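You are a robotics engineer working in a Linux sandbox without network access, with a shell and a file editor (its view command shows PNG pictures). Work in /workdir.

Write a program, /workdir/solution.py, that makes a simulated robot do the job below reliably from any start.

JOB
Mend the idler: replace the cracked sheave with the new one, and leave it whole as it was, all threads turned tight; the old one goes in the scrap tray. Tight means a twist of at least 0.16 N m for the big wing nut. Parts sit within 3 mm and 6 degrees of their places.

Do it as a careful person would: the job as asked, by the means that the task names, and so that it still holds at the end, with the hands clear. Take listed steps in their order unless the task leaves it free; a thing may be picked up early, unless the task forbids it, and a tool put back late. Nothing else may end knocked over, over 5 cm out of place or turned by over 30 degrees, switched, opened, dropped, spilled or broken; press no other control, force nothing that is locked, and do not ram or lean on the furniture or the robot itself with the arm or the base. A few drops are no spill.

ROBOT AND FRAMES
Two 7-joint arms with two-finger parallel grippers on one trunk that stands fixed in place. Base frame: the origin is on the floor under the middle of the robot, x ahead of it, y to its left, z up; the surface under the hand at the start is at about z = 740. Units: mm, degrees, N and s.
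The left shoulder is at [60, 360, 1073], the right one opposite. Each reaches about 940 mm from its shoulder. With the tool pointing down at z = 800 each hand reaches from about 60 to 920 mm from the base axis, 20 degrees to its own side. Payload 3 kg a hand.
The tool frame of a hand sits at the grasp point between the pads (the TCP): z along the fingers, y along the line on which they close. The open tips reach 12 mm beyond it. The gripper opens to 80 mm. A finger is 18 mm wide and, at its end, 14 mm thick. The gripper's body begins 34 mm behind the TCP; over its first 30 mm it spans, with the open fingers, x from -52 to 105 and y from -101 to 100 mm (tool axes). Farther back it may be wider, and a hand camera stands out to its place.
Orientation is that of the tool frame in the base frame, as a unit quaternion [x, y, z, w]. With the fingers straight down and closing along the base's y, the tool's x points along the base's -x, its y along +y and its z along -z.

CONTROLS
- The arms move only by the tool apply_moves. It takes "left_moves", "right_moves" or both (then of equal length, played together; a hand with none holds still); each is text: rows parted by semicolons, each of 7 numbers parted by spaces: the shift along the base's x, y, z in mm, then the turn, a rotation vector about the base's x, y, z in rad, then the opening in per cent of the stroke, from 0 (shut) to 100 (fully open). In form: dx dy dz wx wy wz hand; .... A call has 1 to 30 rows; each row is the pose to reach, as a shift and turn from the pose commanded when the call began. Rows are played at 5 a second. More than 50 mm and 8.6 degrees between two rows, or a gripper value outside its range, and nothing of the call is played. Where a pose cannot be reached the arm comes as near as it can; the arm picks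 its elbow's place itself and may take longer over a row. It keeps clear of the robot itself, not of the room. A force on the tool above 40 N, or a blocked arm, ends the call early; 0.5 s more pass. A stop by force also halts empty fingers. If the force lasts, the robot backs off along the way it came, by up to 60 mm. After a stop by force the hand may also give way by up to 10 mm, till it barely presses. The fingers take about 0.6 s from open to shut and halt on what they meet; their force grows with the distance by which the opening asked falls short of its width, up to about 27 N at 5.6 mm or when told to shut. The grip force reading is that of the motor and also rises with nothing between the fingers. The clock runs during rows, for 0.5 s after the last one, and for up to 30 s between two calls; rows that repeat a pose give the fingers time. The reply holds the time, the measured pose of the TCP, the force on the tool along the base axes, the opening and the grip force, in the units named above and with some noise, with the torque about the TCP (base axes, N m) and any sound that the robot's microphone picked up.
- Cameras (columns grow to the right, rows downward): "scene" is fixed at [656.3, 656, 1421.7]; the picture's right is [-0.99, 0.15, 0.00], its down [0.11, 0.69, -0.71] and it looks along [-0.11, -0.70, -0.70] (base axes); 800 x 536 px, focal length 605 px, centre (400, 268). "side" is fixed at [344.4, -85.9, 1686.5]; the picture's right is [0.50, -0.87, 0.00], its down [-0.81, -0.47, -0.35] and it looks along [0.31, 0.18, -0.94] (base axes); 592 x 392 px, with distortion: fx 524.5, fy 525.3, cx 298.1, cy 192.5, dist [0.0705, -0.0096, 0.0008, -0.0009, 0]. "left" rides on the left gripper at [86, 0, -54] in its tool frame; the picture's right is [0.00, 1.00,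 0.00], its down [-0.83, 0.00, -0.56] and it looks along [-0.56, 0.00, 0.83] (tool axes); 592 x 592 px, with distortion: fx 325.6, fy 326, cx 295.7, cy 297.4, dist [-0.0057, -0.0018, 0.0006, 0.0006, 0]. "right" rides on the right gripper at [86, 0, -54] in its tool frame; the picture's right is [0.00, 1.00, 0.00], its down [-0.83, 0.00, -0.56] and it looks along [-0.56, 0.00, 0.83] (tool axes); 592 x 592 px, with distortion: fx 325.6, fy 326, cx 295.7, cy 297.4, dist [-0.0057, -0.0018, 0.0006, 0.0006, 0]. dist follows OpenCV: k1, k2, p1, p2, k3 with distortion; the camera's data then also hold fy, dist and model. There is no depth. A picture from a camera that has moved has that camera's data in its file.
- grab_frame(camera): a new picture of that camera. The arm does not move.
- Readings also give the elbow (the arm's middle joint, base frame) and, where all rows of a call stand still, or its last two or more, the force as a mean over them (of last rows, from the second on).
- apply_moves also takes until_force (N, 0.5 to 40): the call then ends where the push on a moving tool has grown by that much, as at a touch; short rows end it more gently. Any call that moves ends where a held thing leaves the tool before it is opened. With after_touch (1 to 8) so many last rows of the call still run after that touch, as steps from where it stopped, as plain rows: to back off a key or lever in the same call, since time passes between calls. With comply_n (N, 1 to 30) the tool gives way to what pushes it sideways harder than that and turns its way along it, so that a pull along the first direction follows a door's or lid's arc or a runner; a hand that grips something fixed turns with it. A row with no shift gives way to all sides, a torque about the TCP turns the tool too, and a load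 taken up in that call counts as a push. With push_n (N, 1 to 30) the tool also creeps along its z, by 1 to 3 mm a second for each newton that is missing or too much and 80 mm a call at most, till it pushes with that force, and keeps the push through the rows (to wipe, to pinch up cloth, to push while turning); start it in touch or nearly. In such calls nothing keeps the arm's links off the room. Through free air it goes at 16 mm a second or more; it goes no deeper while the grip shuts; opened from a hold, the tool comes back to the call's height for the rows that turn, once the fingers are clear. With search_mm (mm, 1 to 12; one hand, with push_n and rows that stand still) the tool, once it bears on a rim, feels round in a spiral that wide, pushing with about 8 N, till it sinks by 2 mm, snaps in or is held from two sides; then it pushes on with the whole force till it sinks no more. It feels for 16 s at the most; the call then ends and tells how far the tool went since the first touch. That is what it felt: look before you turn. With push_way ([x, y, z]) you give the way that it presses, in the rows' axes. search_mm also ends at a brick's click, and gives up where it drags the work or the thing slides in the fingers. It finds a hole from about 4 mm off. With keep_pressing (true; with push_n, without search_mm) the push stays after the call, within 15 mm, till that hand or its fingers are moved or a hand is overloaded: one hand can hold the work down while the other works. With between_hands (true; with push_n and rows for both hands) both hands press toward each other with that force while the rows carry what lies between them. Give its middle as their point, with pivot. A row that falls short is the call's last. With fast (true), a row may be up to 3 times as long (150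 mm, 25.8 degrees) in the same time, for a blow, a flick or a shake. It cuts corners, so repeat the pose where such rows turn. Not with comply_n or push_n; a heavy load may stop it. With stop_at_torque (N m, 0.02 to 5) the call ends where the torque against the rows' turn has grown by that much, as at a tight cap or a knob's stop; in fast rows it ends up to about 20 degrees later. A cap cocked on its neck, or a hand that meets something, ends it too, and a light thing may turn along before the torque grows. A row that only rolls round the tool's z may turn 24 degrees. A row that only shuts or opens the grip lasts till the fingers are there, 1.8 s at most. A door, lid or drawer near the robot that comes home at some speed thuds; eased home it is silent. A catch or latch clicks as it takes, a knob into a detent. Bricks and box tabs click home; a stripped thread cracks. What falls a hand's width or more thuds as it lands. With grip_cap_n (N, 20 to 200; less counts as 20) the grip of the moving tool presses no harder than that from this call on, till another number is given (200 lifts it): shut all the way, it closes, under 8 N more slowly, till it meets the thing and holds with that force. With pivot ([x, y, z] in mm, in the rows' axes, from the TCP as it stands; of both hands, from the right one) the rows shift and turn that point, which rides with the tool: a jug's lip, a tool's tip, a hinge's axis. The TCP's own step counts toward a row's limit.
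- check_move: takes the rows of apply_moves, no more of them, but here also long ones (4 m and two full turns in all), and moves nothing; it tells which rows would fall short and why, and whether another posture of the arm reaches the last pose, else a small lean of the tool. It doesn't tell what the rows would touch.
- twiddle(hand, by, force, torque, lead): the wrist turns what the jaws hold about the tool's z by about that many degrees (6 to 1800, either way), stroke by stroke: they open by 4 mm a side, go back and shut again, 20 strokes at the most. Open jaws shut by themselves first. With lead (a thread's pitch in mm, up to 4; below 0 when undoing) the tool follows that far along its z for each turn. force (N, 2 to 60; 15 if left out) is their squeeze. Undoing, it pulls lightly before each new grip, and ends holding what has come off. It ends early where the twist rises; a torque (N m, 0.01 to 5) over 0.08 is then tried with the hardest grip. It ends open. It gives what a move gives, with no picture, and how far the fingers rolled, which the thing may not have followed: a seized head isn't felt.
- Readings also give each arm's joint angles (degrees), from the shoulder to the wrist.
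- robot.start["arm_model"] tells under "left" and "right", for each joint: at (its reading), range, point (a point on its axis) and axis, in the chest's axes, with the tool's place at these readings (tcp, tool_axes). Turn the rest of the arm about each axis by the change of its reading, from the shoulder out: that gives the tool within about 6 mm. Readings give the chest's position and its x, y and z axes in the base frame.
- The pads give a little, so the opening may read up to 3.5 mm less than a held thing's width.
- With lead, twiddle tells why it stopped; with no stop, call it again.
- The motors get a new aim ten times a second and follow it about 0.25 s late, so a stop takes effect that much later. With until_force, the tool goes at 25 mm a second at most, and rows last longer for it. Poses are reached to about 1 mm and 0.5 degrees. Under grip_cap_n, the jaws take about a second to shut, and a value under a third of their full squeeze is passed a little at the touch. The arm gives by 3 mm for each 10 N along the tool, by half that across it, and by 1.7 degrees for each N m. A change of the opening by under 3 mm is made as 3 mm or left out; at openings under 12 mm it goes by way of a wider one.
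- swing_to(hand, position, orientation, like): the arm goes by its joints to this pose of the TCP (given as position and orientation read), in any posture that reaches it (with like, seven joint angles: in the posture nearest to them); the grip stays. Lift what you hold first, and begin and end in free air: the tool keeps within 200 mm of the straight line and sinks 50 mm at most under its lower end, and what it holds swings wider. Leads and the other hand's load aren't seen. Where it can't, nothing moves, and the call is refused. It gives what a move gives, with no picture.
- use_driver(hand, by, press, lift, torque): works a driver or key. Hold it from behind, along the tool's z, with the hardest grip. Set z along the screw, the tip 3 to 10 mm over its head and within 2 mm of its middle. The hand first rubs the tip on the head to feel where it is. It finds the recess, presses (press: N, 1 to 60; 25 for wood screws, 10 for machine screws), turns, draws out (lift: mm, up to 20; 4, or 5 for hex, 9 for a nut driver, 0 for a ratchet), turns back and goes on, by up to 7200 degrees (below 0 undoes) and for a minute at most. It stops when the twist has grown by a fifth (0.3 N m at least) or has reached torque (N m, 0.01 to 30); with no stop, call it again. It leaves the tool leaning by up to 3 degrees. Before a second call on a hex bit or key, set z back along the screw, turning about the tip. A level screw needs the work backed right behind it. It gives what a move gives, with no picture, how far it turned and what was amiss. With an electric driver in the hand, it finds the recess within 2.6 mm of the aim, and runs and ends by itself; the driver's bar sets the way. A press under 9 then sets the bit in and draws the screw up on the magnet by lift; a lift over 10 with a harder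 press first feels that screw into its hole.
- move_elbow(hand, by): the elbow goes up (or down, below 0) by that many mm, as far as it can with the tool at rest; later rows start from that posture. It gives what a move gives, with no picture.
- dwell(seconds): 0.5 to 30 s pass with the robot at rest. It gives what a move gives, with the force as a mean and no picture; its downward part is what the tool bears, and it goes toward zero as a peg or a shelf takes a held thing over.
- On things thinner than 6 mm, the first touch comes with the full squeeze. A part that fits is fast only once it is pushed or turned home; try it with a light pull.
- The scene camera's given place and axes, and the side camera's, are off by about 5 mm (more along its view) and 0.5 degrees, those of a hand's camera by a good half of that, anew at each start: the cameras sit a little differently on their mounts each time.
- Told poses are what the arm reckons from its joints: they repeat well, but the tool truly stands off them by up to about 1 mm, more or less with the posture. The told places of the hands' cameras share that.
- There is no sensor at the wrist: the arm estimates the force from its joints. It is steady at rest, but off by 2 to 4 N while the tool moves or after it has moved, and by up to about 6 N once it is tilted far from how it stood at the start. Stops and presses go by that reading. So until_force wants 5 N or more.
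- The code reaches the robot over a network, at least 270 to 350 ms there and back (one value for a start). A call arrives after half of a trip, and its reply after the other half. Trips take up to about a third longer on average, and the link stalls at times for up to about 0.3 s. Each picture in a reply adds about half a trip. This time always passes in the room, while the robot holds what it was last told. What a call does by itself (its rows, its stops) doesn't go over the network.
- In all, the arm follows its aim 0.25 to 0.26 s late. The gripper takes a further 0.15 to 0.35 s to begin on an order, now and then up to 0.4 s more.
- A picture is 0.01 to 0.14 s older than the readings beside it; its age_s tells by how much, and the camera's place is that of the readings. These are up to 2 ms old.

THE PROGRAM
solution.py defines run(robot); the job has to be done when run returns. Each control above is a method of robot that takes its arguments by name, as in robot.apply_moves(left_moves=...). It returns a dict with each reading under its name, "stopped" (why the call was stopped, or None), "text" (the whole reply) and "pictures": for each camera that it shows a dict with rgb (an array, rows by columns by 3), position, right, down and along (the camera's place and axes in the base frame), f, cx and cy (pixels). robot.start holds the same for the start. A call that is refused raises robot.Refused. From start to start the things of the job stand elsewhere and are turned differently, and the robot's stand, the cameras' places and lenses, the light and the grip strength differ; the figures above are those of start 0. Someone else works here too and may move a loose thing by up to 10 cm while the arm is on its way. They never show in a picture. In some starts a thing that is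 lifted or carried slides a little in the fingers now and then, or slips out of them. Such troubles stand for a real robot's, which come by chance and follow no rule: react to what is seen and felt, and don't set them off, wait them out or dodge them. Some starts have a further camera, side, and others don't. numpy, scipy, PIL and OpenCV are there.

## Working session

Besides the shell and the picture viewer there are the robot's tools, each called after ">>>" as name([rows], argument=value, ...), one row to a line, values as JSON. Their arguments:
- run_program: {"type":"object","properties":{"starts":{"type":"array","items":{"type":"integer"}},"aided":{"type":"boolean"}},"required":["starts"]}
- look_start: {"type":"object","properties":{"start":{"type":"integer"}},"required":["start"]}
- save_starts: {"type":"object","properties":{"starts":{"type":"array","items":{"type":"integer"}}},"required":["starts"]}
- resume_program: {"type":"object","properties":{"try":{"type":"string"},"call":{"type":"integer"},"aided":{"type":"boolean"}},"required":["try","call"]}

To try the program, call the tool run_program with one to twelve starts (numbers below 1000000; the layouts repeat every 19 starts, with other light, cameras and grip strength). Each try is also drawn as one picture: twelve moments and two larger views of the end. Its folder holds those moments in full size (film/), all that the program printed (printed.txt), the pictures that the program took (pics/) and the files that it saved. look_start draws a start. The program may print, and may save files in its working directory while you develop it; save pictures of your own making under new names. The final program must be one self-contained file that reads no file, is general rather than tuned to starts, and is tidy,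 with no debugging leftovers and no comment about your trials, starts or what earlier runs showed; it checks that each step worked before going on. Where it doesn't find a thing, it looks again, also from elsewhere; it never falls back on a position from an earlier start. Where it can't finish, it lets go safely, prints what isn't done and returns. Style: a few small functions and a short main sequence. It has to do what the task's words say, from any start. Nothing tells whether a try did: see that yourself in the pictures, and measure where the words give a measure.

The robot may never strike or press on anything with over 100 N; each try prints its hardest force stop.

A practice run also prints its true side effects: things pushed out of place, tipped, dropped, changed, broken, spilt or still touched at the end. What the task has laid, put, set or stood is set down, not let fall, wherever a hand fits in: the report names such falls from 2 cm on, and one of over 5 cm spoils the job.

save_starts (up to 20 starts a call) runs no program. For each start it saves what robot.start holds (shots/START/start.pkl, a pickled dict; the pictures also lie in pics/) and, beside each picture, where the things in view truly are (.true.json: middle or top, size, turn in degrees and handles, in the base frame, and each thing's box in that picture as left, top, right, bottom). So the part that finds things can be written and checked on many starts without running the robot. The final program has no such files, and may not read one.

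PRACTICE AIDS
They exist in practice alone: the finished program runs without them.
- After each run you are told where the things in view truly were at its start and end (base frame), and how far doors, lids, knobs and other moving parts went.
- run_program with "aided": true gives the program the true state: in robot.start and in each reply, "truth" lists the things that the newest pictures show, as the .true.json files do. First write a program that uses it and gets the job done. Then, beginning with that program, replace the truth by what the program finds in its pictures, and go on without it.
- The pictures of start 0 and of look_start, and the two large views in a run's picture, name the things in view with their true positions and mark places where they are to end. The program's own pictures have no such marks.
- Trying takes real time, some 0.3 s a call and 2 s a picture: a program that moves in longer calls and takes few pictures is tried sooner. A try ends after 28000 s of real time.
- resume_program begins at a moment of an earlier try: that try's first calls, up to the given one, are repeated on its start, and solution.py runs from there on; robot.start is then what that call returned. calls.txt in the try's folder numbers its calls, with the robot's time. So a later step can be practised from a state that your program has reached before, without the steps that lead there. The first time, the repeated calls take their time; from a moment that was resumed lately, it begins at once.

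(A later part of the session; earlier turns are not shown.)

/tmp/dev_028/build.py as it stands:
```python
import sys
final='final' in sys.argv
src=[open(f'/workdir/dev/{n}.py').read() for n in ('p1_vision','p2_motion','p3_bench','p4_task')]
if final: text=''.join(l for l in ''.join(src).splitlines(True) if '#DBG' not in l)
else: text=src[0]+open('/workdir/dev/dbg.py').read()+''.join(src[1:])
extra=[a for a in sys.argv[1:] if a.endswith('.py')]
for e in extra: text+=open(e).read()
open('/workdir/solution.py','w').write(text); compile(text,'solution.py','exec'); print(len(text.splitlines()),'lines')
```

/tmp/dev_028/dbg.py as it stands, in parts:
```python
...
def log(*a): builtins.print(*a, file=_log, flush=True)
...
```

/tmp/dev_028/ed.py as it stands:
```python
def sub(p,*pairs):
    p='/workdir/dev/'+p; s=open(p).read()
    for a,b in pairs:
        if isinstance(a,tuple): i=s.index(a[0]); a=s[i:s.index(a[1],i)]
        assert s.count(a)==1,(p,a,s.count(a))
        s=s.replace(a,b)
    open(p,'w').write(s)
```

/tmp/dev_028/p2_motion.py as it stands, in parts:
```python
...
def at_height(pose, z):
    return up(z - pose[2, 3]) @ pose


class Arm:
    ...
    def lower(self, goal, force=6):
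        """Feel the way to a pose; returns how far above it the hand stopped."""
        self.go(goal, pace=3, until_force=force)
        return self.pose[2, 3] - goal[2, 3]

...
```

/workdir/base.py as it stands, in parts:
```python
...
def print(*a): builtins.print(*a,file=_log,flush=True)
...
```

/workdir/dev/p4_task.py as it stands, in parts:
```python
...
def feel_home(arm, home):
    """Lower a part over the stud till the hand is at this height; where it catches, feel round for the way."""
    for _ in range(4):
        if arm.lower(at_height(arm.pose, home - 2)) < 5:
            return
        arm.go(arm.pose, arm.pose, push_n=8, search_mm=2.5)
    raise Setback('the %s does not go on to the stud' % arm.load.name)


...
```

```bash
cd /workdir; awk '/^pick cable guard 0.95 .805/{f=1} f' runs/036_start12/log.txt | grep -v '^  pic' | head -16 | cut -c1-260; echo; for r in runs/030_* runs/027_* runs/033_*; do echo -n "$(basename $r): "; grep '^idler' $r/log.txt | awk '{gsub(/\[/,"",$3); x=$3; y=$4; if(NR==1){x0=x;y0=y}} END {printf "%.1f %.1f | ", x-x0, y-y0}'; done
```

```text
pick cable guard 0.95 [805.2 254.6 740.0 y-169.6 t0.0,0.0] err [0.58 0.12 0.  ] tyaw -170.0 ttilt 180
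  go l t590 [780.6 250.1 777.0 y10.4 t-0.0,0.0] -> [781.8 249.0 776.8 y10.7 t-0.2,-0.2] w 48.0 E [ 367  345 1183] F [-0.4, -0.4, 0.4] Mz -0.06  
  go l t592 [780.6 250.1 753.0 y10.4 t-0.0,0.0] -> [782.0 250.0 753.3 y10.7 t-0.2,-0.2] w 48.0 E [ 372  345 1169] F [0.2, -1.7, 1.7] Mz 0.1 {'until_force': 8} 
  go l t594 [780.6 250.1 753.0 y10.4 t-0.0,0.0] -> [782.0 250.0 753.2 y10.7 t-0.2,-0.1] w 29.2 E [ 372  345 1169] F [0.1, -1.7, 1.8] Mz 0.12  
  go l t596 [780.6 250.1 862.0 y10.4 t-0.0,0.0] -> [781.3 249.7 861.5 y10.7 t-0.1,-0.1] w 29.2 E [ 345  348 1230] F [0.2, -0.3, -2.6] Mz 0.04  
  go l t598 [775.0 124.5 862.0 y41.1 t-0.0,0.0] -> [776.3 123.4 861.7 y40.9 t0.1,-0.1] w 29.2 E [ 350  285 1204] F [-0.6, 0.5, -1.0] Mz -0.04  
idler 0.70 [756.1 108.1 740.0 y-138.8 t0.0,0.0] err [-0.47 -0.36  0.  ] tyaw -139.0 ttilt 0
in hand cable guard 0.89 [24.5 0.1 -13.2 y179.9 t-0.3,0.1] | free 0.89 [24.5 0.1 -13.3 y179.9 t-0.3,0.1] | was [25.0 0.0 -13.0 y-180.0 t-0.0,-0.0] err [ 0.15  0.71 -0.94] tyaw -139.0 ttilt 180
  go l t600 [737.8 91.9 835.3 y41.4 t0.3,0.1] -> [737.8 92.6 835.3 y41.9 t0.0,-0.1] w 29.2 E [ 340  274 1218] F [0.8, 1.2, -0.1] Mz -0.01  
in hand cable guard 0.88 [24.5 0.1 -13.3 y179.9 t-0.3,0.1] | free 0.88 [24.7 0.1 -13.4 y179.9 t-0.4,0.2] | was [24.5 0.1 -13.2 y179.9 t-0.3,0.1] err [-0.07  1.05 -0.33] tyaw -138.0 ttilt 180
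  go l t602 [737.8 91.9 835.4 y41.3 t0.3,0.1] -> [738.7 91.3 836.3 y41.4 t0.1,0.0] w 29.2 E [ 339  275 1218] F [0.2, 0.9, -1.4] Mz -0.11  
  go l t605 [737.8 91.9 803.4 y41.3 t0.3,0.1] -> [738.7 91.7 811.8 y41.4 t0.1,0.0] w 29.2 E [ 344  273 1206] F [-0.1, -0.4, -0.4] Mz 0.1 {'until_force': 6} stopped in row 10 (left hand): the force on the tool changed by as much as was asked; the commanded pose
  go l t623 [738.7 91.7 811.8 y41.4 t0.1,0.0] -> [734.6 92.6 804.9 y40.0 t-0.2,-0.2] w 29.2 E [ 344  271 1207] F [10.9, -2.7, 5.2] Mz 0.15 {'push_n': 8, 'search_mm': 2.5}  the left tool went since the first touch: [-4.0, 1.0, -0.2]
  go l t624 [734.6 92.6 803.4 y40.0 t-0.2,-0.2] -> [734.5 92.7 804.9 y40.2 t-0.4,-0.3] w 29.2 E [ 344  271 1207] F [8.4, -2.5, 7.3] Mz -0.01 {'until_force': 6} 
  go l t626 [734.6 92.6 862.0 y40.0 t-0.2,-0.2] -> [730.4 93.2 857.3 y40.2 t0.1,-0.5] w 47.2 E [ 330  275 1235] F [-0.2, -0.7, -0.5] Mz -0.16  
== fit the cable guard

030_start38: -1.5 -0.4 | 030_start39: -0.5 0.8 | 030_start40: -0.1 1.0 | 030_start41: 0.4 0.1 | 030_start42: -0.7 0.3 | 030_start43: -1.0 0.7 | 030_start44: 0.4 -0.2 | 030_start45: 0.9 0.3 | 030_start46: 0.0 0.2 | 030_start47: 0.7 0.1 | 030_start48: -0.1 0.6 | 030_start49: -0.9 0.0 | 027_start1007: 0.2 0.9 | 027_start123456: 0.5 0.7 | 027_start2031: 0.7 0.2 | 027_start31: -0.3 0.3 | 027_start32: -1.3 0.7 | 027_start33: -0.2 0.5 | 027_start34: 0.1 0.4 | 027_start35: 0.6 1.4 | 027_start36: 0.5 0.4 | 027_start37: 0.7 -0.8 | 027_start5003: 0.9 -0.3 | 027_start77777: 0.0 0.0 | 033_start50: -1.2 1.4 | 033_start54: 0.1 0.3 | 033_start654321: -1.2 0.0 | 
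```

```bash
cd /workdir; python3 - <<'EOF'
import glob,re,collections
n=collections.Counter(); big=[]
for f in sorted(glob.glob('runs/02[7]_*/log.txt')+glob.glob('runs/03[0346]_*/log.txt')):
    ctx=''
    for l in open(f):
        if l.startswith(('pick','set down','in hand','drag','on stud')): ctx=' '.join(l.split()[:3])
        m=re.match(r"  go . t\d+ \[\S+ \S+ (\S+) .*?-> \[\S+ \S+ (\S+) .*until_force': (\d+)\}(.*)",l)
        if m:
            gap=float(m[2])-float(m[1]); k=ctx.split()[0]; n[k]+=1
            if gap>(5 if k!='pick' else 3) and 'force on the tool' in m[4]: big.append((f.split('/')[1],ctx,round(gap,1),re.search(r'F \[.*?\]',l)[0]))
print(n)
for b in big: print(b)
EOF
grep -h 'search_mm' runs/027*/log.txt runs/03*/log.txt | wc -l
```

```text
Counter({'pick': 246, 'in': 145, 'set': 137, 'on': 60, 'drag': 4})
('027_start1007', 'in hand wing', 10.6, 'F [0.1, -1.9, 0.3]')
('027_start2031', 'in hand spacer', 18.5, 'F [0.0, 1.4, 1.6]')
('027_start32', 'in hand new', 36.2, 'F [-0.5, 0.6, -2.2]')
('027_start33', 'in hand new', 38.0, 'F [1.0, -0.2, 0.0]')
('027_start35', 'set down cracked', 6.3, 'F [-0.2, 1.3, -1.2]')
('027_start35', 'in hand spacer', 18.3, 'F [0.2, -0.2, -1.3]')
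('027_start36', 'in hand spacer', 18.6, 'F [0.5, 0.3, -0.9]')
('027_start36', 'drag wing nut', 10.1, 'F [-1.1, -0.2, -0.7]')
('027_start36', 'set down wing', 5.4, 'F [-0.1, -3.7, -3.0]')
('027_start5003', 'in hand new', 36.0, 'F [1.5, 0.7, -1.1]')
('027_start77777', 'set down cracked', 8.0, 'F [-0.8, 1.1, 1.5]')
('027_start77777', 'in hand spacer', 19.3, 'F [-0.5, 0.5, 1.0]')
('027_start77777', 'in hand wing', 9.5, 'F [-2.4, 0.9, -1.5]')
('030_start38', 'in hand wing', 9.6, 'F [-1.1, -3.1, -0.8]')
('030_start39', 'in hand spacer', 5.6, 'F [0.4, 0.3, -2.3]')
('030_start40', 'in hand wing', 9.3, 'F [1.6, 0.7, -0.1]')
('030_start42', 'drag cable guard', 6.3, 'F [0.9, -0.9, 1.5]')
('030_start42', 'in hand wing', 8.6, 'F [-0.6, 0.1, -1.2]')
('030_start43', 'in hand new', 35.8, 'F [-1.7, -0.2, -0.5]')
('030_start43', 'in hand spacer', 18.9, 'F [-0.1, 1.0, 1.9]')
('030_start44', 'in hand spacer', 17.3, 'F [2.0, 1.5, -0.7]')
('030_start48', 'in hand spacer', 18.6, 'F [1.0, -1.6, -2.4]')
('030_start48', 'in hand wing', 9.7, 'F [2.5, -0.9, -1.5]')
('033_start54', 'in hand spacer', 20.2, 'F [-0.6, -1.2, -1.2]')
('033_start54', 'in hand wing', 9.0, 'F [-1.2, -1.5, -0.5]')
('033_start654321', 'in hand new', 36.1, 'F [0.7, -1.5, 1.5]')
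('034_start50', 'drag new sheave', 11.0, 'F [1.8, 0.4, 0.5]')
('034_start50', 'in hand wing', 9.4, 'F [0.7, 0.9, 1.0]')
('036_start0', 'in hand cable', 12.7, 'F [-2.5, -0.3, -0.2]')
('036_start12', 'drag cable guard', 6.9, 'F [-0.2, 0.5, 0.3]')
('036_start12', 'in hand cable', 8.4, 'F [-0.1, -0.4, -0.4]')
('036_start12', 'in hand wing', 10.4, 'F [-0.4, 0.6, 1.0]')
25
```

```bash
cd /workdir; export PYTHONPATH=$PYTHONPATH:/workdir/dev; python3 - <<'EOF'
from ed import sub
sub('p4_task.py',
("        if arm.lower(at_height(arm.pose, home - 2)) < 5:\n            return\n",
 "        if any(arm.lower(at_height(arm.pose, home - 2)) < 5 for _ in range(2)):  # a stop may be a false alarm\n            return\n"))
EOF
python3 dev/build.py dev/x2.py
```

```text
1215 lines
```

>>> run_program(starts=[1,4,5,7,10,13,16,18], aided=true)

```text
start 1: the program ran to its end; ended at 1561 s after 766 calls; force stops 4, the hardest at 40 N; side effects: none; picture: runs/037_start1/film.png
truly, at the start (base frame, mm): idler foot middle [735.0, 60.0, 778.0], turned -25.0 degrees; sheave middle [741.0, -119.0, 759.0], turned -25.0 degrees; idler spacer middle [715.0, 69.0, 787.0], turned -25.0 degrees; yellow cable guard middle [738.0, 58.0, 796.0], turned -25.0 degrees; big wing nut middle [715.0, 69.0, 811.0], turned -25.0 degrees; cracked sheave middle [715.0, 69.0, 773.0], turned -25.0 degrees; scrap tray top [700.0, 305.0, 744.0], turned -90.0 degrees; scrap tray middle [700.0, 305.0, 755.0], turned -90.0 degrees; sheave board middle [777.0, -108.0, 748.0], turned -93.0 degrees; idler leaflet middle [926.0, 211.0, 885.0], turned -89.0 degrees
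truly, at the end (base frame, mm): idler foot middle [735.0, 60.0, 778.0], turned -25.0 degrees; sheave middle [715.0, 69.0, 773.0], turned -25.0 degrees; idler spacer middle [715.0, 69.0, 787.0], turned -18.0 degrees; yellow cable guard middle [737.0, 58.0, 796.0], turned -26.0 degrees; big wing nut middle [742.0, 169.0, 749.0], turned -168.0 degrees; cracked sheave middle [700.0, 305.0, 753.0], turned -26.0 degrees; scrap tray top [700.0, 305.0, 744.0], turned -90.0 degrees; scrap tray middle [700.0, 305.0, 755.0], turned -90.0 degrees
 first; trying again
fit the wing nut: the wing nut had to be drawn clear first; trying again
fit the wing nut: the wing nut had to be drawn clear first; trying again
fit the wing nut: the wing nut had to be drawn clear first; trying again
fit the wing nut: the wing nut had to be drawn clear first; trying again
fit the wing nut: the wing nut had to be drawn clear first; trying again
fit the wing nut: the wing nut had to be drawn clear first; trying again
fit the wing nut: the wing nut had to be drawn clear first; trying again
fit the wing nut: the wing nut had to be drawn clear first; trying again
fit the wing nut: the wing nut had to be drawn clear first; trying again
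fit the wing nut: the wing nut had to be drawn clear first; trying again
fit the wing nut: the wing nut had to be drawn clear first; trying again
fit the wing nut: the wing nut had to be drawn clear first; trying again
fit the wing nut: the wing nut had to be drawn clear first; trying again
fit the wing nut: the wing nut had to be drawn clear first; trying again
fit the wing nut: the wing nut had to be drawn clear first; trying again
fit the wing nut: the wing nut had to be drawn clear first; trying again
fit the wing nut: the wing nut had to be drawn clear first; trying again
fit the wing nut: the wing nut had to be drawn clear first; trying again
fit the wing nut: the wing nut had to be drawn clear first; trying again
fit the wing nut: the wing nut had to be drawn clear first; trying again
fit the wing nut: the wing nut had to be drawn clear first; trying again
fit the wing nut: the wing nut had to be drawn clear first; trying again
fit the wing nut: the wing nut had to be drawn clear first; trying again
fit the wing nut: the wing nut had to be drawn clear first; trying again
fit the wing nut: the wing nut had to be drawn clear first; trying again
fit the wing nut: the wing nut had to be drawn clear first; trying again
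fit the wing nut: the wing nut had to be drawn clear first; trying again
fit the wing nut: the wing nut had to be drawn clear first; trying again
fit the wing nut: the wing nut had to be drawn clear first; trying again
fit the wing nut: the wing nut had to be drawn clear first; trying again
fit the wing nut: the wing nut had to be drawn clear first; trying again
fit the wing nut: the wing nut had to be drawn clear first; trying again
Stopped, as it took too many attempts to fit the wing nut. Not done: fit the wing nut, tighten the wing nut, check the scrap tray, stand back.

start 4: the program ran to its end; ended at 833 s after 417 calls; force stops 0; side effects: none; picture: runs/037_start4/film.png
truly, at the start (base frame, mm): idler foot middle [662.0, -127.0, 778.0], turned -100.0 degrees; sheave middle [734.0, -337.0, 758.0], turned 137.0 degrees; idler spacer middle [666.0, -105.0, 787.0], turned -100.0 degrees; yellow cable guard middle [662.0, -130.0, 796.0], turned -100.0 degrees; big wing nut middle [666.0, -105.0, 811.0], turned -100.0 degrees; cracked sheave middle [666.0, -105.0, 773.0], turned -100.0 degrees; scrap tray top [700.0, 155.0, 744.0], turned -90.0 degrees; scrap tray middle [700.0, 155.0, 755.0], turned -90.0 degrees; sheave board middle [679.0, -298.0, 748.0], turned -70.0 degrees
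truly, at the end (base frame, mm): idler foot middle [662.0, -126.0, 778.0], turned -99.0 degrees; sheave middle [665.0, -104.0, 773.0], turned 177.0 degrees; yellow cable guard middle [661.0, -129.0, 796.0], turned -99.0 degrees; big wing nut middle [665.0, -105.0, 811.0], turned -95.0 degrees; cracked sheave middle [698.0, 156.0, 753.0], turned -154.0 degrees; scrap tray top [700.0, 155.0, 744.0], turned -90.0 degrees; sheave board middle [679.0, -298.0, 748.0], turned -70.0 degrees; duster middle [774.0, 529.0, 760.0], its own corners [[704.0, 443.0, 741.0], [802.0, 486.0, 741.0], [869.0, 648.0, 758.0], [751.0, 462.0, 798.0]], 27% lying open
take off the spacer: the spacer slipped; trying again
scrap the cracked sheave: the cracked sheave slipped; trying again
scrap the cracked sheave: the cracked sheave slipped; trying again
scrap the cracked sheave: the cracked sheave slipped; trying again
fit the new sheave: the new sheave slipped; trying again
fit the spacer: the spacer is not where it was; trying again
fit the cable guard: the cable guard slipped; trying again
The wing nut bears a twist of 0.61 N m.
The idler is mended.

start 5: the program ran to its end; ended at 892 s after 409 calls; force stops 0; side effects: none; picture: runs/037_start5/film.png
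truly, at the start (base frame, mm): idler foot middle [714.0, -15.0, 778.0], turned -116.0 degrees; sheave middle [679.0, -205.0, 759.0], turned 81.0 degrees; idler spacer middle [723.0, 5.0, 787.0], turned -116.0 degrees; yellow cable guard middle [712.0, -18.0, 796.0], turned -116.0 degrees; big wing nut middle [723.0, 5.0, 811.0], turned -116.0 degrees; cracked sheave middle [723.0, 5.0, 773.0], turned -116.0 degrees; scrap tray top [650.0, 255.0, 744.0], turned -90.0 degrees; scrap tray middle [650.0, 255.0, 755.0], turned -90.0 degrees; sheave board middle [709.0, -189.0, 748.0], turned -69.0 degrees; idler leaflet middle [874.0, 29.0, 885.0], turned -91.0 degrees
truly, at the end (base frame, mm): idler foot middle [714.0, -15.0, 778.0], turned -116.0 degrees; sheave middle [724.0, 5.0, 773.0], turned 81.0 degrees; yellow cable guard middle [713.0, -18.0, 796.0], turned -115.0 degrees; big wing nut middle [723.0, 5.0, 811.0], turned -135.0 degrees; cracked sheave middle [650.0, 255.0, 753.0], turned -116.0 degrees; scrap tray top [650.0, 255.0, 744.0], turned -90.0 degrees; scrap tray middle [650.0, 255.0, 755.0], turned -90.0 degrees; sheave board middle [709.0, -189.0, 748.0], turned -69.0 degrees
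unscrew the wing nut: the wing nut slipped; trying again
take off the wing nut: the wing nut slipped; trying again
fit the spacer: the spacer slipped; trying again
fit the wing nut: the wing nut slipped; trying again
fit the wing nut: the wing nut slipped; trying again
The wing nut bears a twist of 0.45 N m.
The idler is mended.

start 7: the program ran to its end; ended at 904 s after 407 calls; force stops 0; side effects: none; picture: runs/037_start7/film.png
truly, at the start (base frame, mm): idler foot middle [582.0, -34.0, 778.0], turned -102.0 degrees; sheave middle [670.0, -166.0, 759.0], turned 23.0 degrees; idler spacer middle [586.0, -13.0, 787.0], turned -102.0 degrees; yellow cable guard middle [581.0, -37.0, 796.0], turned -102.0 degrees; big wing nut middle [586.0, -13.0, 811.0], turned -102.0 degrees; cracked sheave middle [586.0, -13.0, 773.0], turned -102.0 degrees; scrap tray top [598.0, 231.0, 744.0], turned -92.0 degrees; scrap tray middle [598.0, 231.0, 755.0], turned -92.0 degrees; sheave board middle [702.0, -190.0, 748.0], turned -80.0 degrees; duster middle [724.0, 579.0, 760.0], its own corners [[654.0, 493.0, 741.0], [752.0, 536.0, 741.0], [819.0, 698.0, 758.0], [701.0, 512.0, 798.0]], 27% lying open; idler leaflet middle [871.0, 14.0, 885.0], turned -90.0 degrees
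truly, at the end (base frame, mm): idler foot middle [581.0, -34.0, 778.0], turned -101.0 degrees; sheave middle [585.0, -13.0, 773.0], turned 42.0 degrees; yellow cable guard middle [581.0, -37.0, 796.0], turned -101.0 degrees; big wing nut middle [586.0, -12.0, 811.0], turned 110.0 degrees; cracked sheave middle [597.0, 231.0, 753.0], turned -124.0 degrees; scrap tray top [598.0, 231.0, 744.0], turned -92.0 degrees; scrap tray middle [598.0, 231.0, 755.0], turned -92.0 degrees; duster middle [724.0, 579.0, 760.0], its own corners [[654.0, 493.0, 741.0], [752.0, 536.0, 741.0], [819.0, 698.0, 758.0], [701.0, 512.0, 798.0]], 27% lying open; sheave board middle [702.0, -190.0, 748.0], turned -80.0 degrees
unscrew the wing nut: the wing nut slipped; trying again
take off the cable guard: the cable guard slipped; trying again
take off the cable guard: the cable guard slipped; trying again
take off the cable guard: the cable guard slipped; trying again
take off the cable guard: the cable guard slipped; trying again
fit the new sheave: the new sheave slipped; trying again
The wing nut bears a twist of 0.53 N m.
The idler is mended.

start 10: the program ran to its end; ended at 851 s after 404 calls; force stops 0; side effects: none; picture: runs/037_start10/film.png
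truly, at the start (base frame, mm): idler foot middle [749.0, 75.0, 778.0], turned -127.0 degrees; sheave middle [691.0, -136.0, 759.0], turned -124.0 degrees; idler spacer middle [762.0, 93.0, 787.0], turned -127.0 degrees; yellow cable guard middle [747.0, 73.0, 796.0], turned -127.0 degrees; big wing nut middle [762.0, 93.0, 811.0], turned -127.0 degrees; cracked sheave middle [762.0, 93.0, 773.0], turned -127.0 degrees; scrap tray top [700.0, 305.0, 744.0], turned -90.0 degrees; sheave board middle [680.0, -178.0, 748.0], turned -53.0 degrees; scrap tray middle [700.0, 305.0, 755.0], turned -90.0 degrees; idler leaflet middle [916.0, 71.0, 885.0], turned -89.0 degrees
truly, at the end (base frame, mm): idler foot middle [749.0, 75.0, 778.0], turned -127.0 degrees; sheave middle [762.0, 93.0, 773.0], turned -125.0 degrees; yellow cable guard middle [747.0, 72.0, 796.0], turned -127.0 degrees; big wing nut middle [762.0, 93.0, 811.0], turned 43.0 degrees; cracked sheave middle [700.0, 304.0, 753.0], turned -126.0 degrees; scrap tray top [700.0, 305.0, 744.0], turned -90.0 degrees; scrap tray middle [700.0, 305.0, 755.0], turned -90.0 degrees; sheave board middle [680.0, -178.0, 748.0], turned -53.0 degrees
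unscrew the wing nut: the wing nut slipped; trying again
take off the wing nut: the wing nut slipped; trying again
take off the spacer: the spacer slipped; trying again
fit the spacer: the spacer slipped; trying again
fit the spacer: the spacer slipped; trying again
The wing nut bears a twist of 0.51 N m.
The idler is mended.

start 13: the program ran to its end; ended at 1396 s after 666 calls; force stops 8, the hardest at 86 N; side effects: none; picture: runs/037_start13/film.png
truly, at the start (base frame, mm): idler foot middle [704.0, -6.0, 778.0], turned -117.0 degrees; sheave middle [667.0, -231.0, 759.0], turned -51.0 degrees; idler spacer middle [714.0, 13.0, 787.0], turned -117.0 degrees; yellow cable guard middle [702.0, -9.0, 796.0], turned -117.0 degrees; big wing nut middle [714.0, 13.0, 811.0], turned -117.0 degrees; cracked sheave middle [714.0, 13.0, 773.0], turned -117.0 degrees; scrap tray top [650.0, 255.0, 744.0], turned -90.0 degrees; scrap tray middle [650.0, 255.0, 755.0], turned -90.0 degrees; sheave board middle [709.0, -209.0, 748.0], turned -128.0 degrees; idler leaflet middle [865.0, 98.0, 885.0], turned -89.0 degrees
truly, at the end (base frame, mm): idler foot middle [705.0, -7.0, 778.0], turned -117.0 degrees; sheave middle [715.0, 13.0, 773.0], turned -22.0 degrees; yellow cable guard middle [703.0, -10.0, 796.0], turned -117.0 degrees; big wing nut middle [715.0, 13.0, 811.0], turned -136.0 degrees; cracked sheave middle [648.0, 254.0, 753.0], turned -50.0 degrees; scrap tray top [650.0, 255.0, 744.0], turned -90.0 degrees; scrap tray middle [650.0, 255.0, 755.0], turned -90.0 degrees; duster middle [724.0, 629.0, 760.0], its own corners [[654.0, 543.0, 741.0], [752.0, 586.0, 741.0], [819.0, 748.0, 758.0], [701.0, 562.0, 798.0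]], 27% lying open; sheave board middle [709.0, -209.0, 748.0], turned -128.0 degrees
pose is now the measured one; trying again
take off the wing nut: stopped in row 1 (right hand): the force on the tool passed its limit at 40 N (the readings are from after the stop); the commanded pose is now the measured one; trying again
take off the wing nut: the wing nut had to be drawn clear first; trying again
take off the wing nut: stopped in row 5 (left hand): the force on the tool passed its limit at 86 N (the readings are from after the stop); the commanded pose is now the measured one; trying again
take off the wing nut: stopped in row 5 (right hand): the force on the tool passed its limit at 40 N (the readings are from after the stop); the commanded pose is now the measured one; trying again
take off the wing nut: the wing nut had to be drawn clear first; trying again
take off the wing nut: the wing nut had to be drawn clear first; trying again
take off the wing nut: the wing nut had to be drawn clear first; trying again
take off the wing nut: stopped in row 5 (left hand): the force on the tool passed its limit at 80 N (the readings are from after the stop); the commanded pose is now the measured one; trying again
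take off the wing nut: the wing nut had to be drawn clear first; trying again
take off the wing nut: stopped in row 5 (left hand): the force on the tool passed its limit at 58 N (the readings are from after the stop); the commanded pose is now the measured one; trying again
take off the wing nut: the wing nut had to be drawn clear first; trying again
take off the wing nut: stopped in row 5 (left hand): the force on the tool passed its limit at 54 N (the readings are from after the stop); the commanded pose is now the measured one; trying again
take off the wing nut: stopped in row 5 (right hand): the force on the tool passed its limit at 49 N (the readings are from after the stop); the commanded pose is now the measured one; trying again
take off the wing nut: the wing nut had to be drawn clear first; trying again
take off the wing nut: the wing nut had to be drawn clear first; trying again
take off the cable guard: the cable guard slipped; trying again
take off the cable guard: the cable guard had to be drawn clear first; trying again
take off the cable guard: the cable guard slipped; trying again
take off the spacer: the spacer slipped; trying again
scrap the cracked sheave: the cracked sheave slipped; trying again
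fit the new sheave: the new sheave slipped; trying again
The wing nut bears a twist of 0.79 N m.
The idler is mended.

start 16: the program ran to its end; ended at 806 s after 391 calls; force stops 0; side effects: none; picture: runs/037_start16/film.png
truly, at the start (base frame, mm): idler foot middle [604.0, -12.0, 778.0], turned -70.0 degrees; sheave middle [780.0, -194.0, 749.0], turned 39.0 degrees; idler spacer middle [596.0, 9.0, 787.0], turned -70.0 degrees; yellow cable guard middle [605.0, -14.0, 796.0], turned -70.0 degrees; big wing nut middle [596.0, 9.0, 811.0], turned -70.0 degrees; cracked sheave middle [596.0, 9.0, 773.0], turned -70.0 degrees; scrap tray top [700.0, 255.0, 744.0], turned -90.0 degrees; sheave board middle [673.0, -185.0, 748.0], turned -68.0 degrees; scrap tray middle [700.0, 255.0, 755.0], turned -90.0 degrees
truly, at the end (base frame, mm): idler foot middle [604.0, -12.0, 778.0], turned -70.0 degrees; sheave middle [596.0, 9.0, 773.0], turned 153.0 degrees; yellow cable guard middle [605.0, -14.0, 796.0], turned -70.0 degrees; big wing nut middle [596.0, 9.0, 811.0], turned -48.0 degrees; cracked sheave middle [701.0, 255.0, 753.0], turned -59.0 degrees; scrap tray top [700.0, 255.0, 744.0], turned -90.0 degrees; scrap tray middle [700.0, 255.0, 755.0], turned -90.0 degrees; sheave board middle [673.0, -185.0, 748.0], turned -68.0 degrees
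take off the spacer: the spacer slipped; trying again
scrap the cracked sheave: the cracked sheave slipped; trying again
scrap the cracked sheave: the cracked sheave slipped; trying again
fit the new sheave: the new sheave slipped; trying again
fit the new sheave: the new sheave slipped; trying again
The wing nut bears a twist of 0.61 N m.
The idler is mended.

start 18: the program ran to its end; ended at 923 s after 415 calls; force stops 0; side effects: none; picture: runs/037_start18/film.png
truly, at the start (base frame, mm): idler foot middle [731.0, -68.0, 778.0], turned -93.0 degrees; sheave middle [690.0, -248.0, 757.0], turned 131.0 degrees; idler spacer middle [732.0, -46.0, 787.0], turned -93.0 degrees; yellow cable guard middle [731.0, -71.0, 796.0], turned -93.0 degrees; big wing nut middle [732.0, -46.0, 811.0], turned -93.0 degrees; cracked sheave middle [732.0, -46.0, 773.0], turned -93.0 degrees; scrap tray top [700.0, 155.0, 744.0], turned -90.0 degrees; scrap tray middle [700.0, 155.0, 755.0], turned -90.0 degrees; sheave board middle [716.0, -315.0, 748.0], turned -104.0 degrees; idler leaflet middle [918.0, -53.0, 885.0], turned -93.0 degrees; duster middle [774.0, 529.0, 760.0], its own corners [[704.0, 443.0, 741.0], [802.0, 486.0, 741.0], [869.0, 648.0, 758.0], [751.0, 462.0, 798.0]], 27% lying open
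truly, at the end (base frame, mm): idler foot middle [731.0, -68.0, 778.0], turned -92.0 degrees; sheave middle [732.0, -46.0, 773.0], turned 150.0 degrees; idler spacer middle [732.0, -46.0, 787.0], turned -104.0 degrees; yellow cable guard middle [731.0, -71.0, 796.0], turned -93.0 degrees; big wing nut middle [731.0, -46.0, 811.0], turned -48.0 degrees; cracked sheave middle [698.0, 155.0, 753.0], turned -111.0 degrees; scrap tray top [700.0, 155.0, 744.0], turned -90.0 degrees; sheave board middle [716.0, -315.0, 748.0], turned -104.0 degrees; duster middle [774.0, 529.0, 760.0], its own corners [[704.0, 443.0, 741.0], [802.0, 486.0, 741.0], [869.0, 648.0, 758.0], [751.0, 462.0, 798.0]], 27% lying open
unscrew the wing nut: the wing nut slipped; trying again
take off the cable guard: the cable guard slipped; trying again
scrap the cracked sheave: the cracked sheave slipped; trying again
The wing nut bears a twist of 0.61 N m.
The idler is mended.
```

```bash
cd /workdir; awk '/^DROP/{f=1} f' runs/037_start13/log.txt | grep -v '^calib\|^align\|^corr' | sed -E 's/ E \[[^]]*\]//; s/\(the readings.*//; s/; the commanded.*//' | cut -c1-210 | head -64
```

```text
DROP at row 2
  go r t197 [550.0 -26.0 779.5 y-0.0 t0.0,0.0] -> [655.1 -0.7 862.3 y70.7 t-0.1,0.1] w 0.0 F [2.6, -1.1, -1.3] Mz -0.05  left the tool
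SETBACK the wing nut slipped
== unscrew the wing nut
  go r t199 [655.1 -0.7 862.0 y70.7 t-0.1,0.1] -> [655.0 -0.8 861.3 y70.7 t0.1,0.1] w 0.0 F [1.2, -0.6, -1.1] Mz -0.03  
  go r t201 [655.1 -0.7 862.0 y70.7 t-0.1,0.1] -> [655.0 -0.8 861.4 y70.7 t-0.1,0.1] w 40.0 F [1.1, -0.6, -1.1] Mz -0.04  
  go r t203 [680.1 -40.7 890.0 y0.0 t-0.0,0.0] -> [679.9 -40.6 889.7 y0.1 t0.0,-0.3] w 40.0 F [1.1, 0.6, 0.2] Mz 0.14  
  pic 19 r [680.2 -40.8 889.6 y0.2 t0.0,-0.3]
  go r t206 [680.1 39.3 890.0 y-0.0 t0.0,-0.0] -> [680.5 38.5 890.4 y-0.2 t-0.0,0.0] w 40.0 F [-0.2, -0.7, 0.2] Mz 0.01  
  pic 20 r [680.6 38.6 890.3 y-0.2 t0.1,0.1]
find wing nut 0.50 [678.8 -1.4 757.5 y91.4 t-0.2,0.5] err [ 0.79  0.71 -0.53] tyaw -89.0 ttilt 0 
== take off the wing nut
  go r t215 [728.7 -45.8 890.0 y0.0 t-0.0,-0.0] -> [727.7 -45.1 890.3 y0.0 t-0.5,-0.1] w 40.0 F [0.7, 0.5, 2.1] Mz 0.06  
  pic 21 r [728.3 -45.7 890.1 y-0.1 t-0.2,-0.0]
  go r t217 [727.6 33.6 890.0 y0.0 t0.0,-0.0] -> [727.0 34.5 889.6 y-0.1 t-0.3,-0.1] w 40.0 F [-1.3, -1.1, 0.1] Mz -0.03  
  pic 22 r [727.2 34.7 889.9 y-0.1 t-0.3,-0.0]
find idler 0.66 [713.6 14.1 739.8 y-117.2 t0.0,0.0] err [ 0.52  0.53 -0.2 ] tyaw -117.0 ttilt 0 
idler 0.65 [713.5 14.1 740.0 y-117.2 t0.0,0.0] err [0.44 0.52 0.  ] tyaw -117.0 ttilt 0
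on stud wing nut 0.14 [-0.1 -0.0 62.2 y102.0 t-0.8,-0.4]
  go r t222 [703.8 -41.3 890.0 y0.0 t0.0,0.0] -> [703.4 -41.4 889.6 y0.1 t0.1,-0.3] w 40.0 F [2.5, -1.0, 0.1] Mz 0.1  
  pic 23 r [703.5 -41.3 889.9 y0.0 t0.3,-0.1]
  go r t224 [703.8 38.7 890.0 y0.0 t-0.0,-0.0] -> [703.8 38.8 890.3 y0.5 t-0.1,-0.0] w 40.0 F [-0.3, -0.8, -1.9] Mz 0.03  
  pic 24 r [704.2 38.8 889.8 y0.4 t-0.1,0.2]
find wing nut 0.51 [678.0 -1.4 758.3 y91.1 t1.1,0.6] err [0.21 0.72 0.28] tyaw -89.0 ttilt 0 
easiest [678.3 -1.2 772.8 y66.1 t1.1,0.6] intrusion 7.2
grip wing nut [678.3 -1.2 772.8 y66.1 t1.1,0.6] False
easiest [678.2 -1.3 792.8 y-18.9 t0.0,0.0] intrusion -5.2
drag wing nut [678.2 -1.3 792.8 y-18.9 t0.0,0.0] shift [-51.96  30.     0.  ]
  go r t234 [704.2 38.8 889.8 y0.4 t-0.1,0.2] -> [704.4 38.5 889.8 y0.5 t-0.1,0.1] w 0.0 F [-0.4, 0.2, -2.0] Mz 0.16  
  go r t236 [678.2 -1.3 807.8 y-18.9 t0.0,0.0] -> [677.2 -1.9 811.7 y-19.1 t0.0,0.2] w 1.2 F [-0.3, 0.0, 1.5] Mz 0.03  stopped in row 5 (right hand): the force on the tool passed its limit at 40 N 
SETBACK stopped in row 5 (right hand): the force on the tool passed its limit at 40 N 
== take off the wing nut
  go r t237 [677.2 -1.9 862.0 y-19.1 t0.0,0.2] -> [677.5 -0.9 812.6 y-19.1 t0.0,0.1] w 40.4 F [0.2, -1.0, 1.0] Mz 0.01  stopped in row 1 (right hand): the force on the tool passed its limit at 40 N 
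SETBACK stopped in row 1 (right hand): the force on the tool passed its limit at 40 N 
== take off the wing nut
  go r t240 [677.5 -0.9 862.0 y-19.1 t0.0,0.1] -> [676.8 -1.4 861.8 y-19.1 t0.0,0.1] w 57.9 F [1.3, 0.3, -0.1] Mz 0.03   stops so far: 2, the hardest at 40 N
  go r t241 [728.4 -45.5 890.0 y-0.0 t0.0,-0.0] -> [728.5 -45.8 889.4 y-0.0 t-0.1,0.1] w 57.9 F [-0.1, -1.6, 0.9] Mz -0.06   stops so far: 2, the hardest at 40 N
  pic 25 r [728.8 -46.0 889.4 y-0.1 t0.0,0.2]
  go r t243 [727.4 33.9 890.0 y0.0 t-0.0,-0.0] -> [726.6 34.0 890.5 y-0.1 t-0.0,-0.1] w 57.9 F [0.6, -0.8, -1.9] Mz 0.01   stops so far: 2, the hardest at 40 N
  pic 26 r [726.6 34.3 890.2 y-0.1 t0.0,-0.1]
find idler 0.63 [713.7 13.8 739.4 y-116.9 t0.0,0.0] err [-0.26  0.2  -0.55] tyaw -117.0 ttilt 0 
idler 0.63 [713.5 13.7 740.0 y-116.9 t0.0,0.0] err [-0.47  0.12  0.  ] tyaw -117.0 ttilt 0
on stud wing nut 0.13 [-0.2 0.3 62.0 y101.8 t-0.4,0.7]
  go r t247 [703.2 -41.3 890.0 y-0.0 t0.0,-0.0] -> [703.2 -41.1 890.0 y0.0 t-0.1,-0.5] w 57.9 F [0.4, -0.3, 0.1] Mz 0.05   stops so far: 2, the hardest at 40 N
  pic 27 r [703.8 -41.8 890.5 y-0.1 t0.0,-0.1]
  go r t249 [703.2 38.7 890.0 y0.0 t0.0,0.0] -> [703.0 38.7 889.6 y0.3 t0.0,-0.1] w 57.9 F [1.0, -3.0, -1.5] Mz 0.05   stops so far: 2, the hardest at 40 N
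  pic 28 r [702.9 39.0 889.8 y0.3 t0.1,0.0]
find wing nut 0.53 [678.7 -1.4 757.0 y92.0 t0.7,-0.2] err [-0.15  0.52 -0.95] tyaw -89.0 ttilt 0 
easiest [678.9 -1.5 771.5 y67.0 t0.7,-0.2] intrusion 7.8
grip wing nut [678.9 -1.5 771.5 y67.0 t0.7,-0.2] False
easiest [678.8 -1.5 791.4 y-18.0 t0.0,0.0] intrusion -4.5
drag wing nut [678.8 -1.5 791.4 y-18.0 t0.0,0.0] shift [-51.96  30.     0.  ]
  go r t259 [702.9 39.0 889.8 y0.3 t0.1,0.0] -> [702.9 38.8 889.9 y0.3 t-0.0,-0.0] w 0.0 F [-0.1, -1.4, -1.0] Mz 0.03   stops so far: 2, the hardest at 40 N
  go r t260 [678.8 -1.5 806.4 y-18.0 t0.0,0.0] -> [678.7 0.3 811.4 y-17.9 t-0.3,-0.2] w 0.0 F [-2.3, -0.4, 9.7] Mz 0.02   stops so far: 2, the hardest at 40 N
  go r t262 [678.8 -1.5 778.0 y-18.0 t0.0,0.0] -> [678.3 0.0 811.6 y-17.8 t-0.5,-0.0] w 0.0 F [1.4, 1.5, 0.7] Mz 0.03 {'until_force': 5} stopped in row 2 (right hand): the force on the tool changed by as much a
  go r t265 [626.3 30.0 811.6 y-17.8 t-0.5,-0.0] -> [627.0 28.3 788.2 y-17.8 t-0.5,-0.0] w 0.0 F [1.1, -1.8, 0.1] Mz 0.11 {'push_n': 5}  stops so far: 2, the hardest at 40 N
  go r t266 [627.0 28.3 862.0 y-17.8 t-0.5,-0.0] -> [626.8 28.2 861.8 y-17.9 t-0.4,-0.1] w 0.0 F [-0.1, 0.4, 0.9] Mz 0.02   stops so far: 2, the hardest at 40 N
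SETBACK the wing nut had to be drawn clear first
== take off the wing nut
  go r t268 [627.0 28.3 862.0 y-17.8 t-0.5,-0.0] -> [626.9 28.3 861.8 y-17.9 t-0.4,-0.1] w 40.0 F [0.4, 1.7, 1.2] Mz -0.04   stops so far: 2, the hardest at 40 N
  go r t272 [480.0 -430.0 1040.0 y-0.0 t0.0,0.0] -> [479.7 -429.6 1039.8 y-0.1 t0.3,0.1] w 80.0 F [0.5, -0.3, 0.4] Mz 0.0   stops so far: 2, the hardest at 40 N
  go l t275 [651.9 -11.5 890.0 y-0.0 t0.0,0.0] -> [652.0 -12.7 890.4 y0.0 t-0.1,-0.2] w 80.0 F [-0.4, 1.4, -0.2] Mz -0.12   stops so far: 2, the hardest at 40 N
  pic 29 l [651.3 -12.0 890.3 y-0.1 t-0.1,0.0]
  go l t277 [651.9 68.5 890.0 y-0.0 t-0.0,-0.0] -> [652.5 68.2 890.3 y-0.1 t-0.2,0.1] w 80.0 F [0.6, 1.0, -0.1] Mz -0.12   stops so far: 2, the hardest at 40 N
```

```bash
cd /workdir; awk '/^== fit the wing/{f=1} f' runs/037_start1/log.txt | grep -v '^  go\|^  pic\|^calib\|^align\|^corr\|^==' | sed -E 's/ E \[[^]]*\]//; s/\(the readings.*//; s/; the commanded.*//' | cut -c1-130 | head -64
```

```text
find wing nut 0.55 [607.8 -30.2 740.0 y145.7 t2.1,-1.0] err [ 0.22 -0.43 -0.05] tyaw -34.0 ttilt 0 
easiest [607.8 -30.2 754.5 y-9.3 t0.0,0.0] intrusion -6.5
grip wing nut [607.8 -30.2 754.5 y-9.3 t0.0,0.0] True
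pick wing nut 0.47 [608.3 -30.3 740.0 y145.4 t0.0,0.0] err [ 0.28 -0.27  0.  ] tyaw -34.0 ttilt 0
DROP at row 7
SETBACK the wing nut slipped
find idler 0.69 [715.1 68.7 740.1 y-25.7 t0.0,0.0] err [-0.05 -0.89  0.06] tyaw -25.0 ttilt 0 
idler 0.69 [715.1 68.7 740.0 y-25.7 t0.0,0.0] err [-0.03 -0.88  0.  ] tyaw -25.0 ttilt 0
on stud wing nut 0.10 [-0.1 0.1 63.4 y136.9 t-0.3,0.6]
find wing nut 0.27 [834.0 101.5 768.7 y-89.3 t44.5,-6.7]DOWN err [303.7   55.19  11.99] tyaw 145.0 ttilt 90 
find wing nut 0.19 [702.2 80.7 793.1 y-67.1 t24.9,8.1] err [168.87  37.22  54.01] tyaw 145.0 ttilt 90 leaning
  hint wing nut 0.87 [544.2 52.6 749.0 y54.0 t-36.0,-54.0]
find wing nut 0.57 [544.6 53.9 749.3 y74.1 t-33.8,-55.7]DOWN err [ 0.46 -0.21 -0.72] tyaw 145.0 ttilt 90 
easiest [536.9 42.4 754.2 y54.6 t-11.4,-16.2] intrusion -2.8
grip wing nut [536.9 42.4 754.2 y54.6 t-11.4,-16.2] True
pick wing nut 0.48 [544.4 54.2 749.2 y71.0 t-34.1,-55.5]DOWN err [ 0.27  0.13 -0.66] tyaw 145.0 ttilt 90
easiest [581.6 173.9 758.3 y0.0 t45.0,0.0] intrusion -5.6
set down wing nut [581.6 173.9 758.3 y0.0 t45.0,0.0]
find wing nut 0.55 [584.2 174.1 739.8 y103.2 t1.0,-0.7] err [ 0.39 -1.04 -0.17] tyaw 103.0 ttilt 0 
easiest [584.2 174.1 754.5 y-51.8 t0.0,0.0] intrusion -6.5
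grip wing nut [584.2 174.1 754.5 y-51.8 t0.0,0.0] True
pick wing nut 0.48 [584.7 174.2 740.0 y102.9 t0.0,0.0] err [ 0.66 -0.85  0.  ] tyaw 103.0 ttilt 0
DROP at row 9
SETBACK the wing nut slipped
find idler 0.67 [715.1 68.7 739.9 y-25.7 t0.0,0.0] err [-0.07 -0.86 -0.15] tyaw -25.0 ttilt 0 
idler 0.67 [715.1 68.7 740.0 y-25.7 t0.0,0.0] err [-0.1  -0.87  0.  ] tyaw -25.0 ttilt 0
on stud wing nut 0.11 [0.3 0.1 64.0 y176.0 t-1.2,0.5]
find wing nut 0.53 [619.1 116.9 748.0 y62.5 t16.9,72.9] err [ 0.25 -0.61 -0.51] tyaw -16.0 ttilt 90 
easiest [623.1 130.1 754.2 y-106.2 t5.5,19.2] intrusion 5.4
grip wing nut [623.1 130.1 754.2 y-106.2 t5.5,19.2] False
easiest [622.2 127.4 770.4 y2.5 t-0.0,0.0] intrusion -19.8
drag wing nut [622.2 127.4 770.4 y2.5 t-0.0,0.0] shift [-38.57 -45.96   0.  ]
SETBACK the wing nut had to be drawn clear first
find wing nut 0.44 [583.7 72.5 750.2 y-91.5 t15.4,74.2]DOWN err [-0.4  -0.89  0.51] tyaw -16.0 ttilt 90 
easiest [587.4 85.9 754.2 y-106.3 t5.5,19.2] intrusion -0.5
grip wing nut [587.4 85.9 754.2 y-106.3 t5.5,19.2] True
pick wing nut 0.46 [583.6 72.9 748.7 y-93.5 t15.3,74.4]DOWN err [-0.47 -0.54 -0.9 ] tyaw -16.0 ttilt 90
easiest [587.1 161.7 758.2 y30.0 t37.8,20.7] intrusion -4.8
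set down wing nut [587.1 161.7 758.2 y30.0 t37.8,20.7]
find wing nut 0.55 [589.2 163.2 740.5 y134.6 t2.4,-1.5] err [ 0.68 -1.12  0.5 ] tyaw 134.0 ttilt 0 
easiest [589.2 163.2 754.5 y-20.4 t0.0,0.0] intrusion -6.5
grip wing nut [589.2 163.2 754.5 y-20.4 t0.0,0.0] True
pick wing nut 0.47 [589.9 162.9 740.0 y133.5 t0.0,0.0] err [ 0.89 -1.14  0.  ] tyaw 134.0 ttilt 0
DROP at row 9
SETBACK the wing nut slipped
find idler 0.68 [715.1 68.6 740.1 y-25.7 t0.0,0.0] err [-0.05 -0.92  0.1 ] tyaw -25.0 ttilt 0 
idler 0.68 [715.1 68.6 740.0 y-25.6 t0.0,0.0] err [-0.02 -0.91  0.  ] tyaw -25.0 ttilt 0
on stud wing nut 0.11 [0.2 -0.1 64.1 y176.0 t-0.4,-0.0]
find wing nut 0.60 [692.9 185.0 752.9 y7.2 t-6.2,56.6]DOWN err [ 0.75  0.15 -0.99] tyaw -172.0 ttilt 122 
easiest [691.5 196.4 754.2 y-82.7 t-2.5,19.8] intrusion 6.3
grip wing nut [691.5 196.4 754.2 y-82.7 t-2.5,19.8] False
easiest [691.8 194.1 772.7 y-42.8 t0.0,0.0] intrusion -13.8
drag wing nut [691.8 194.1 772.7 y-42.8 t0.0,0.0] shift [ 56.38 -20.52   0.  ]
SETBACK the wing nut had to be drawn clear first
find wing nut 0.49 [709.7 175.0 749.6 y-79.3 t-13.3,76.7] err [ 0.16 -0.27  0.71] tyaw -166.0 ttilt 90 
easiest [706.5 188.5 754.2 y-76.6 t-4.6,19.4] intrusion 6.1
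grip wing nut [706.5 188.5 754.2 y-76.6 t-4.6,19.4] False
easiest [707.2 185.7 770.1 y0.7 t0.0,0.0] intrusion -4.4
drag wing nut [707.2 185.7 770.1 y0.7 t0.0,0.0] shift [ 56.38 -20.52   0.  ]
SETBACK the wing nut had to be drawn clear first
find wing nut 0.52 [713.3 173.6 748.5 y-73.1 t-14.1,75.8]DOWN err [ 0.57 -0.74 -0.65] tyaw -166.0 ttilt 90 
easiest [709.9 187.1 754.2 y-76.0 t-4.7,19.4] intrusion 6.2
grip wing nut [709.9 187.1 754.2 y-76.0 t-4.7,19.4] False
easiest [710.6 184.3 770.1 y-3.1 t0.0,-0.0] intrusion -4.3
```

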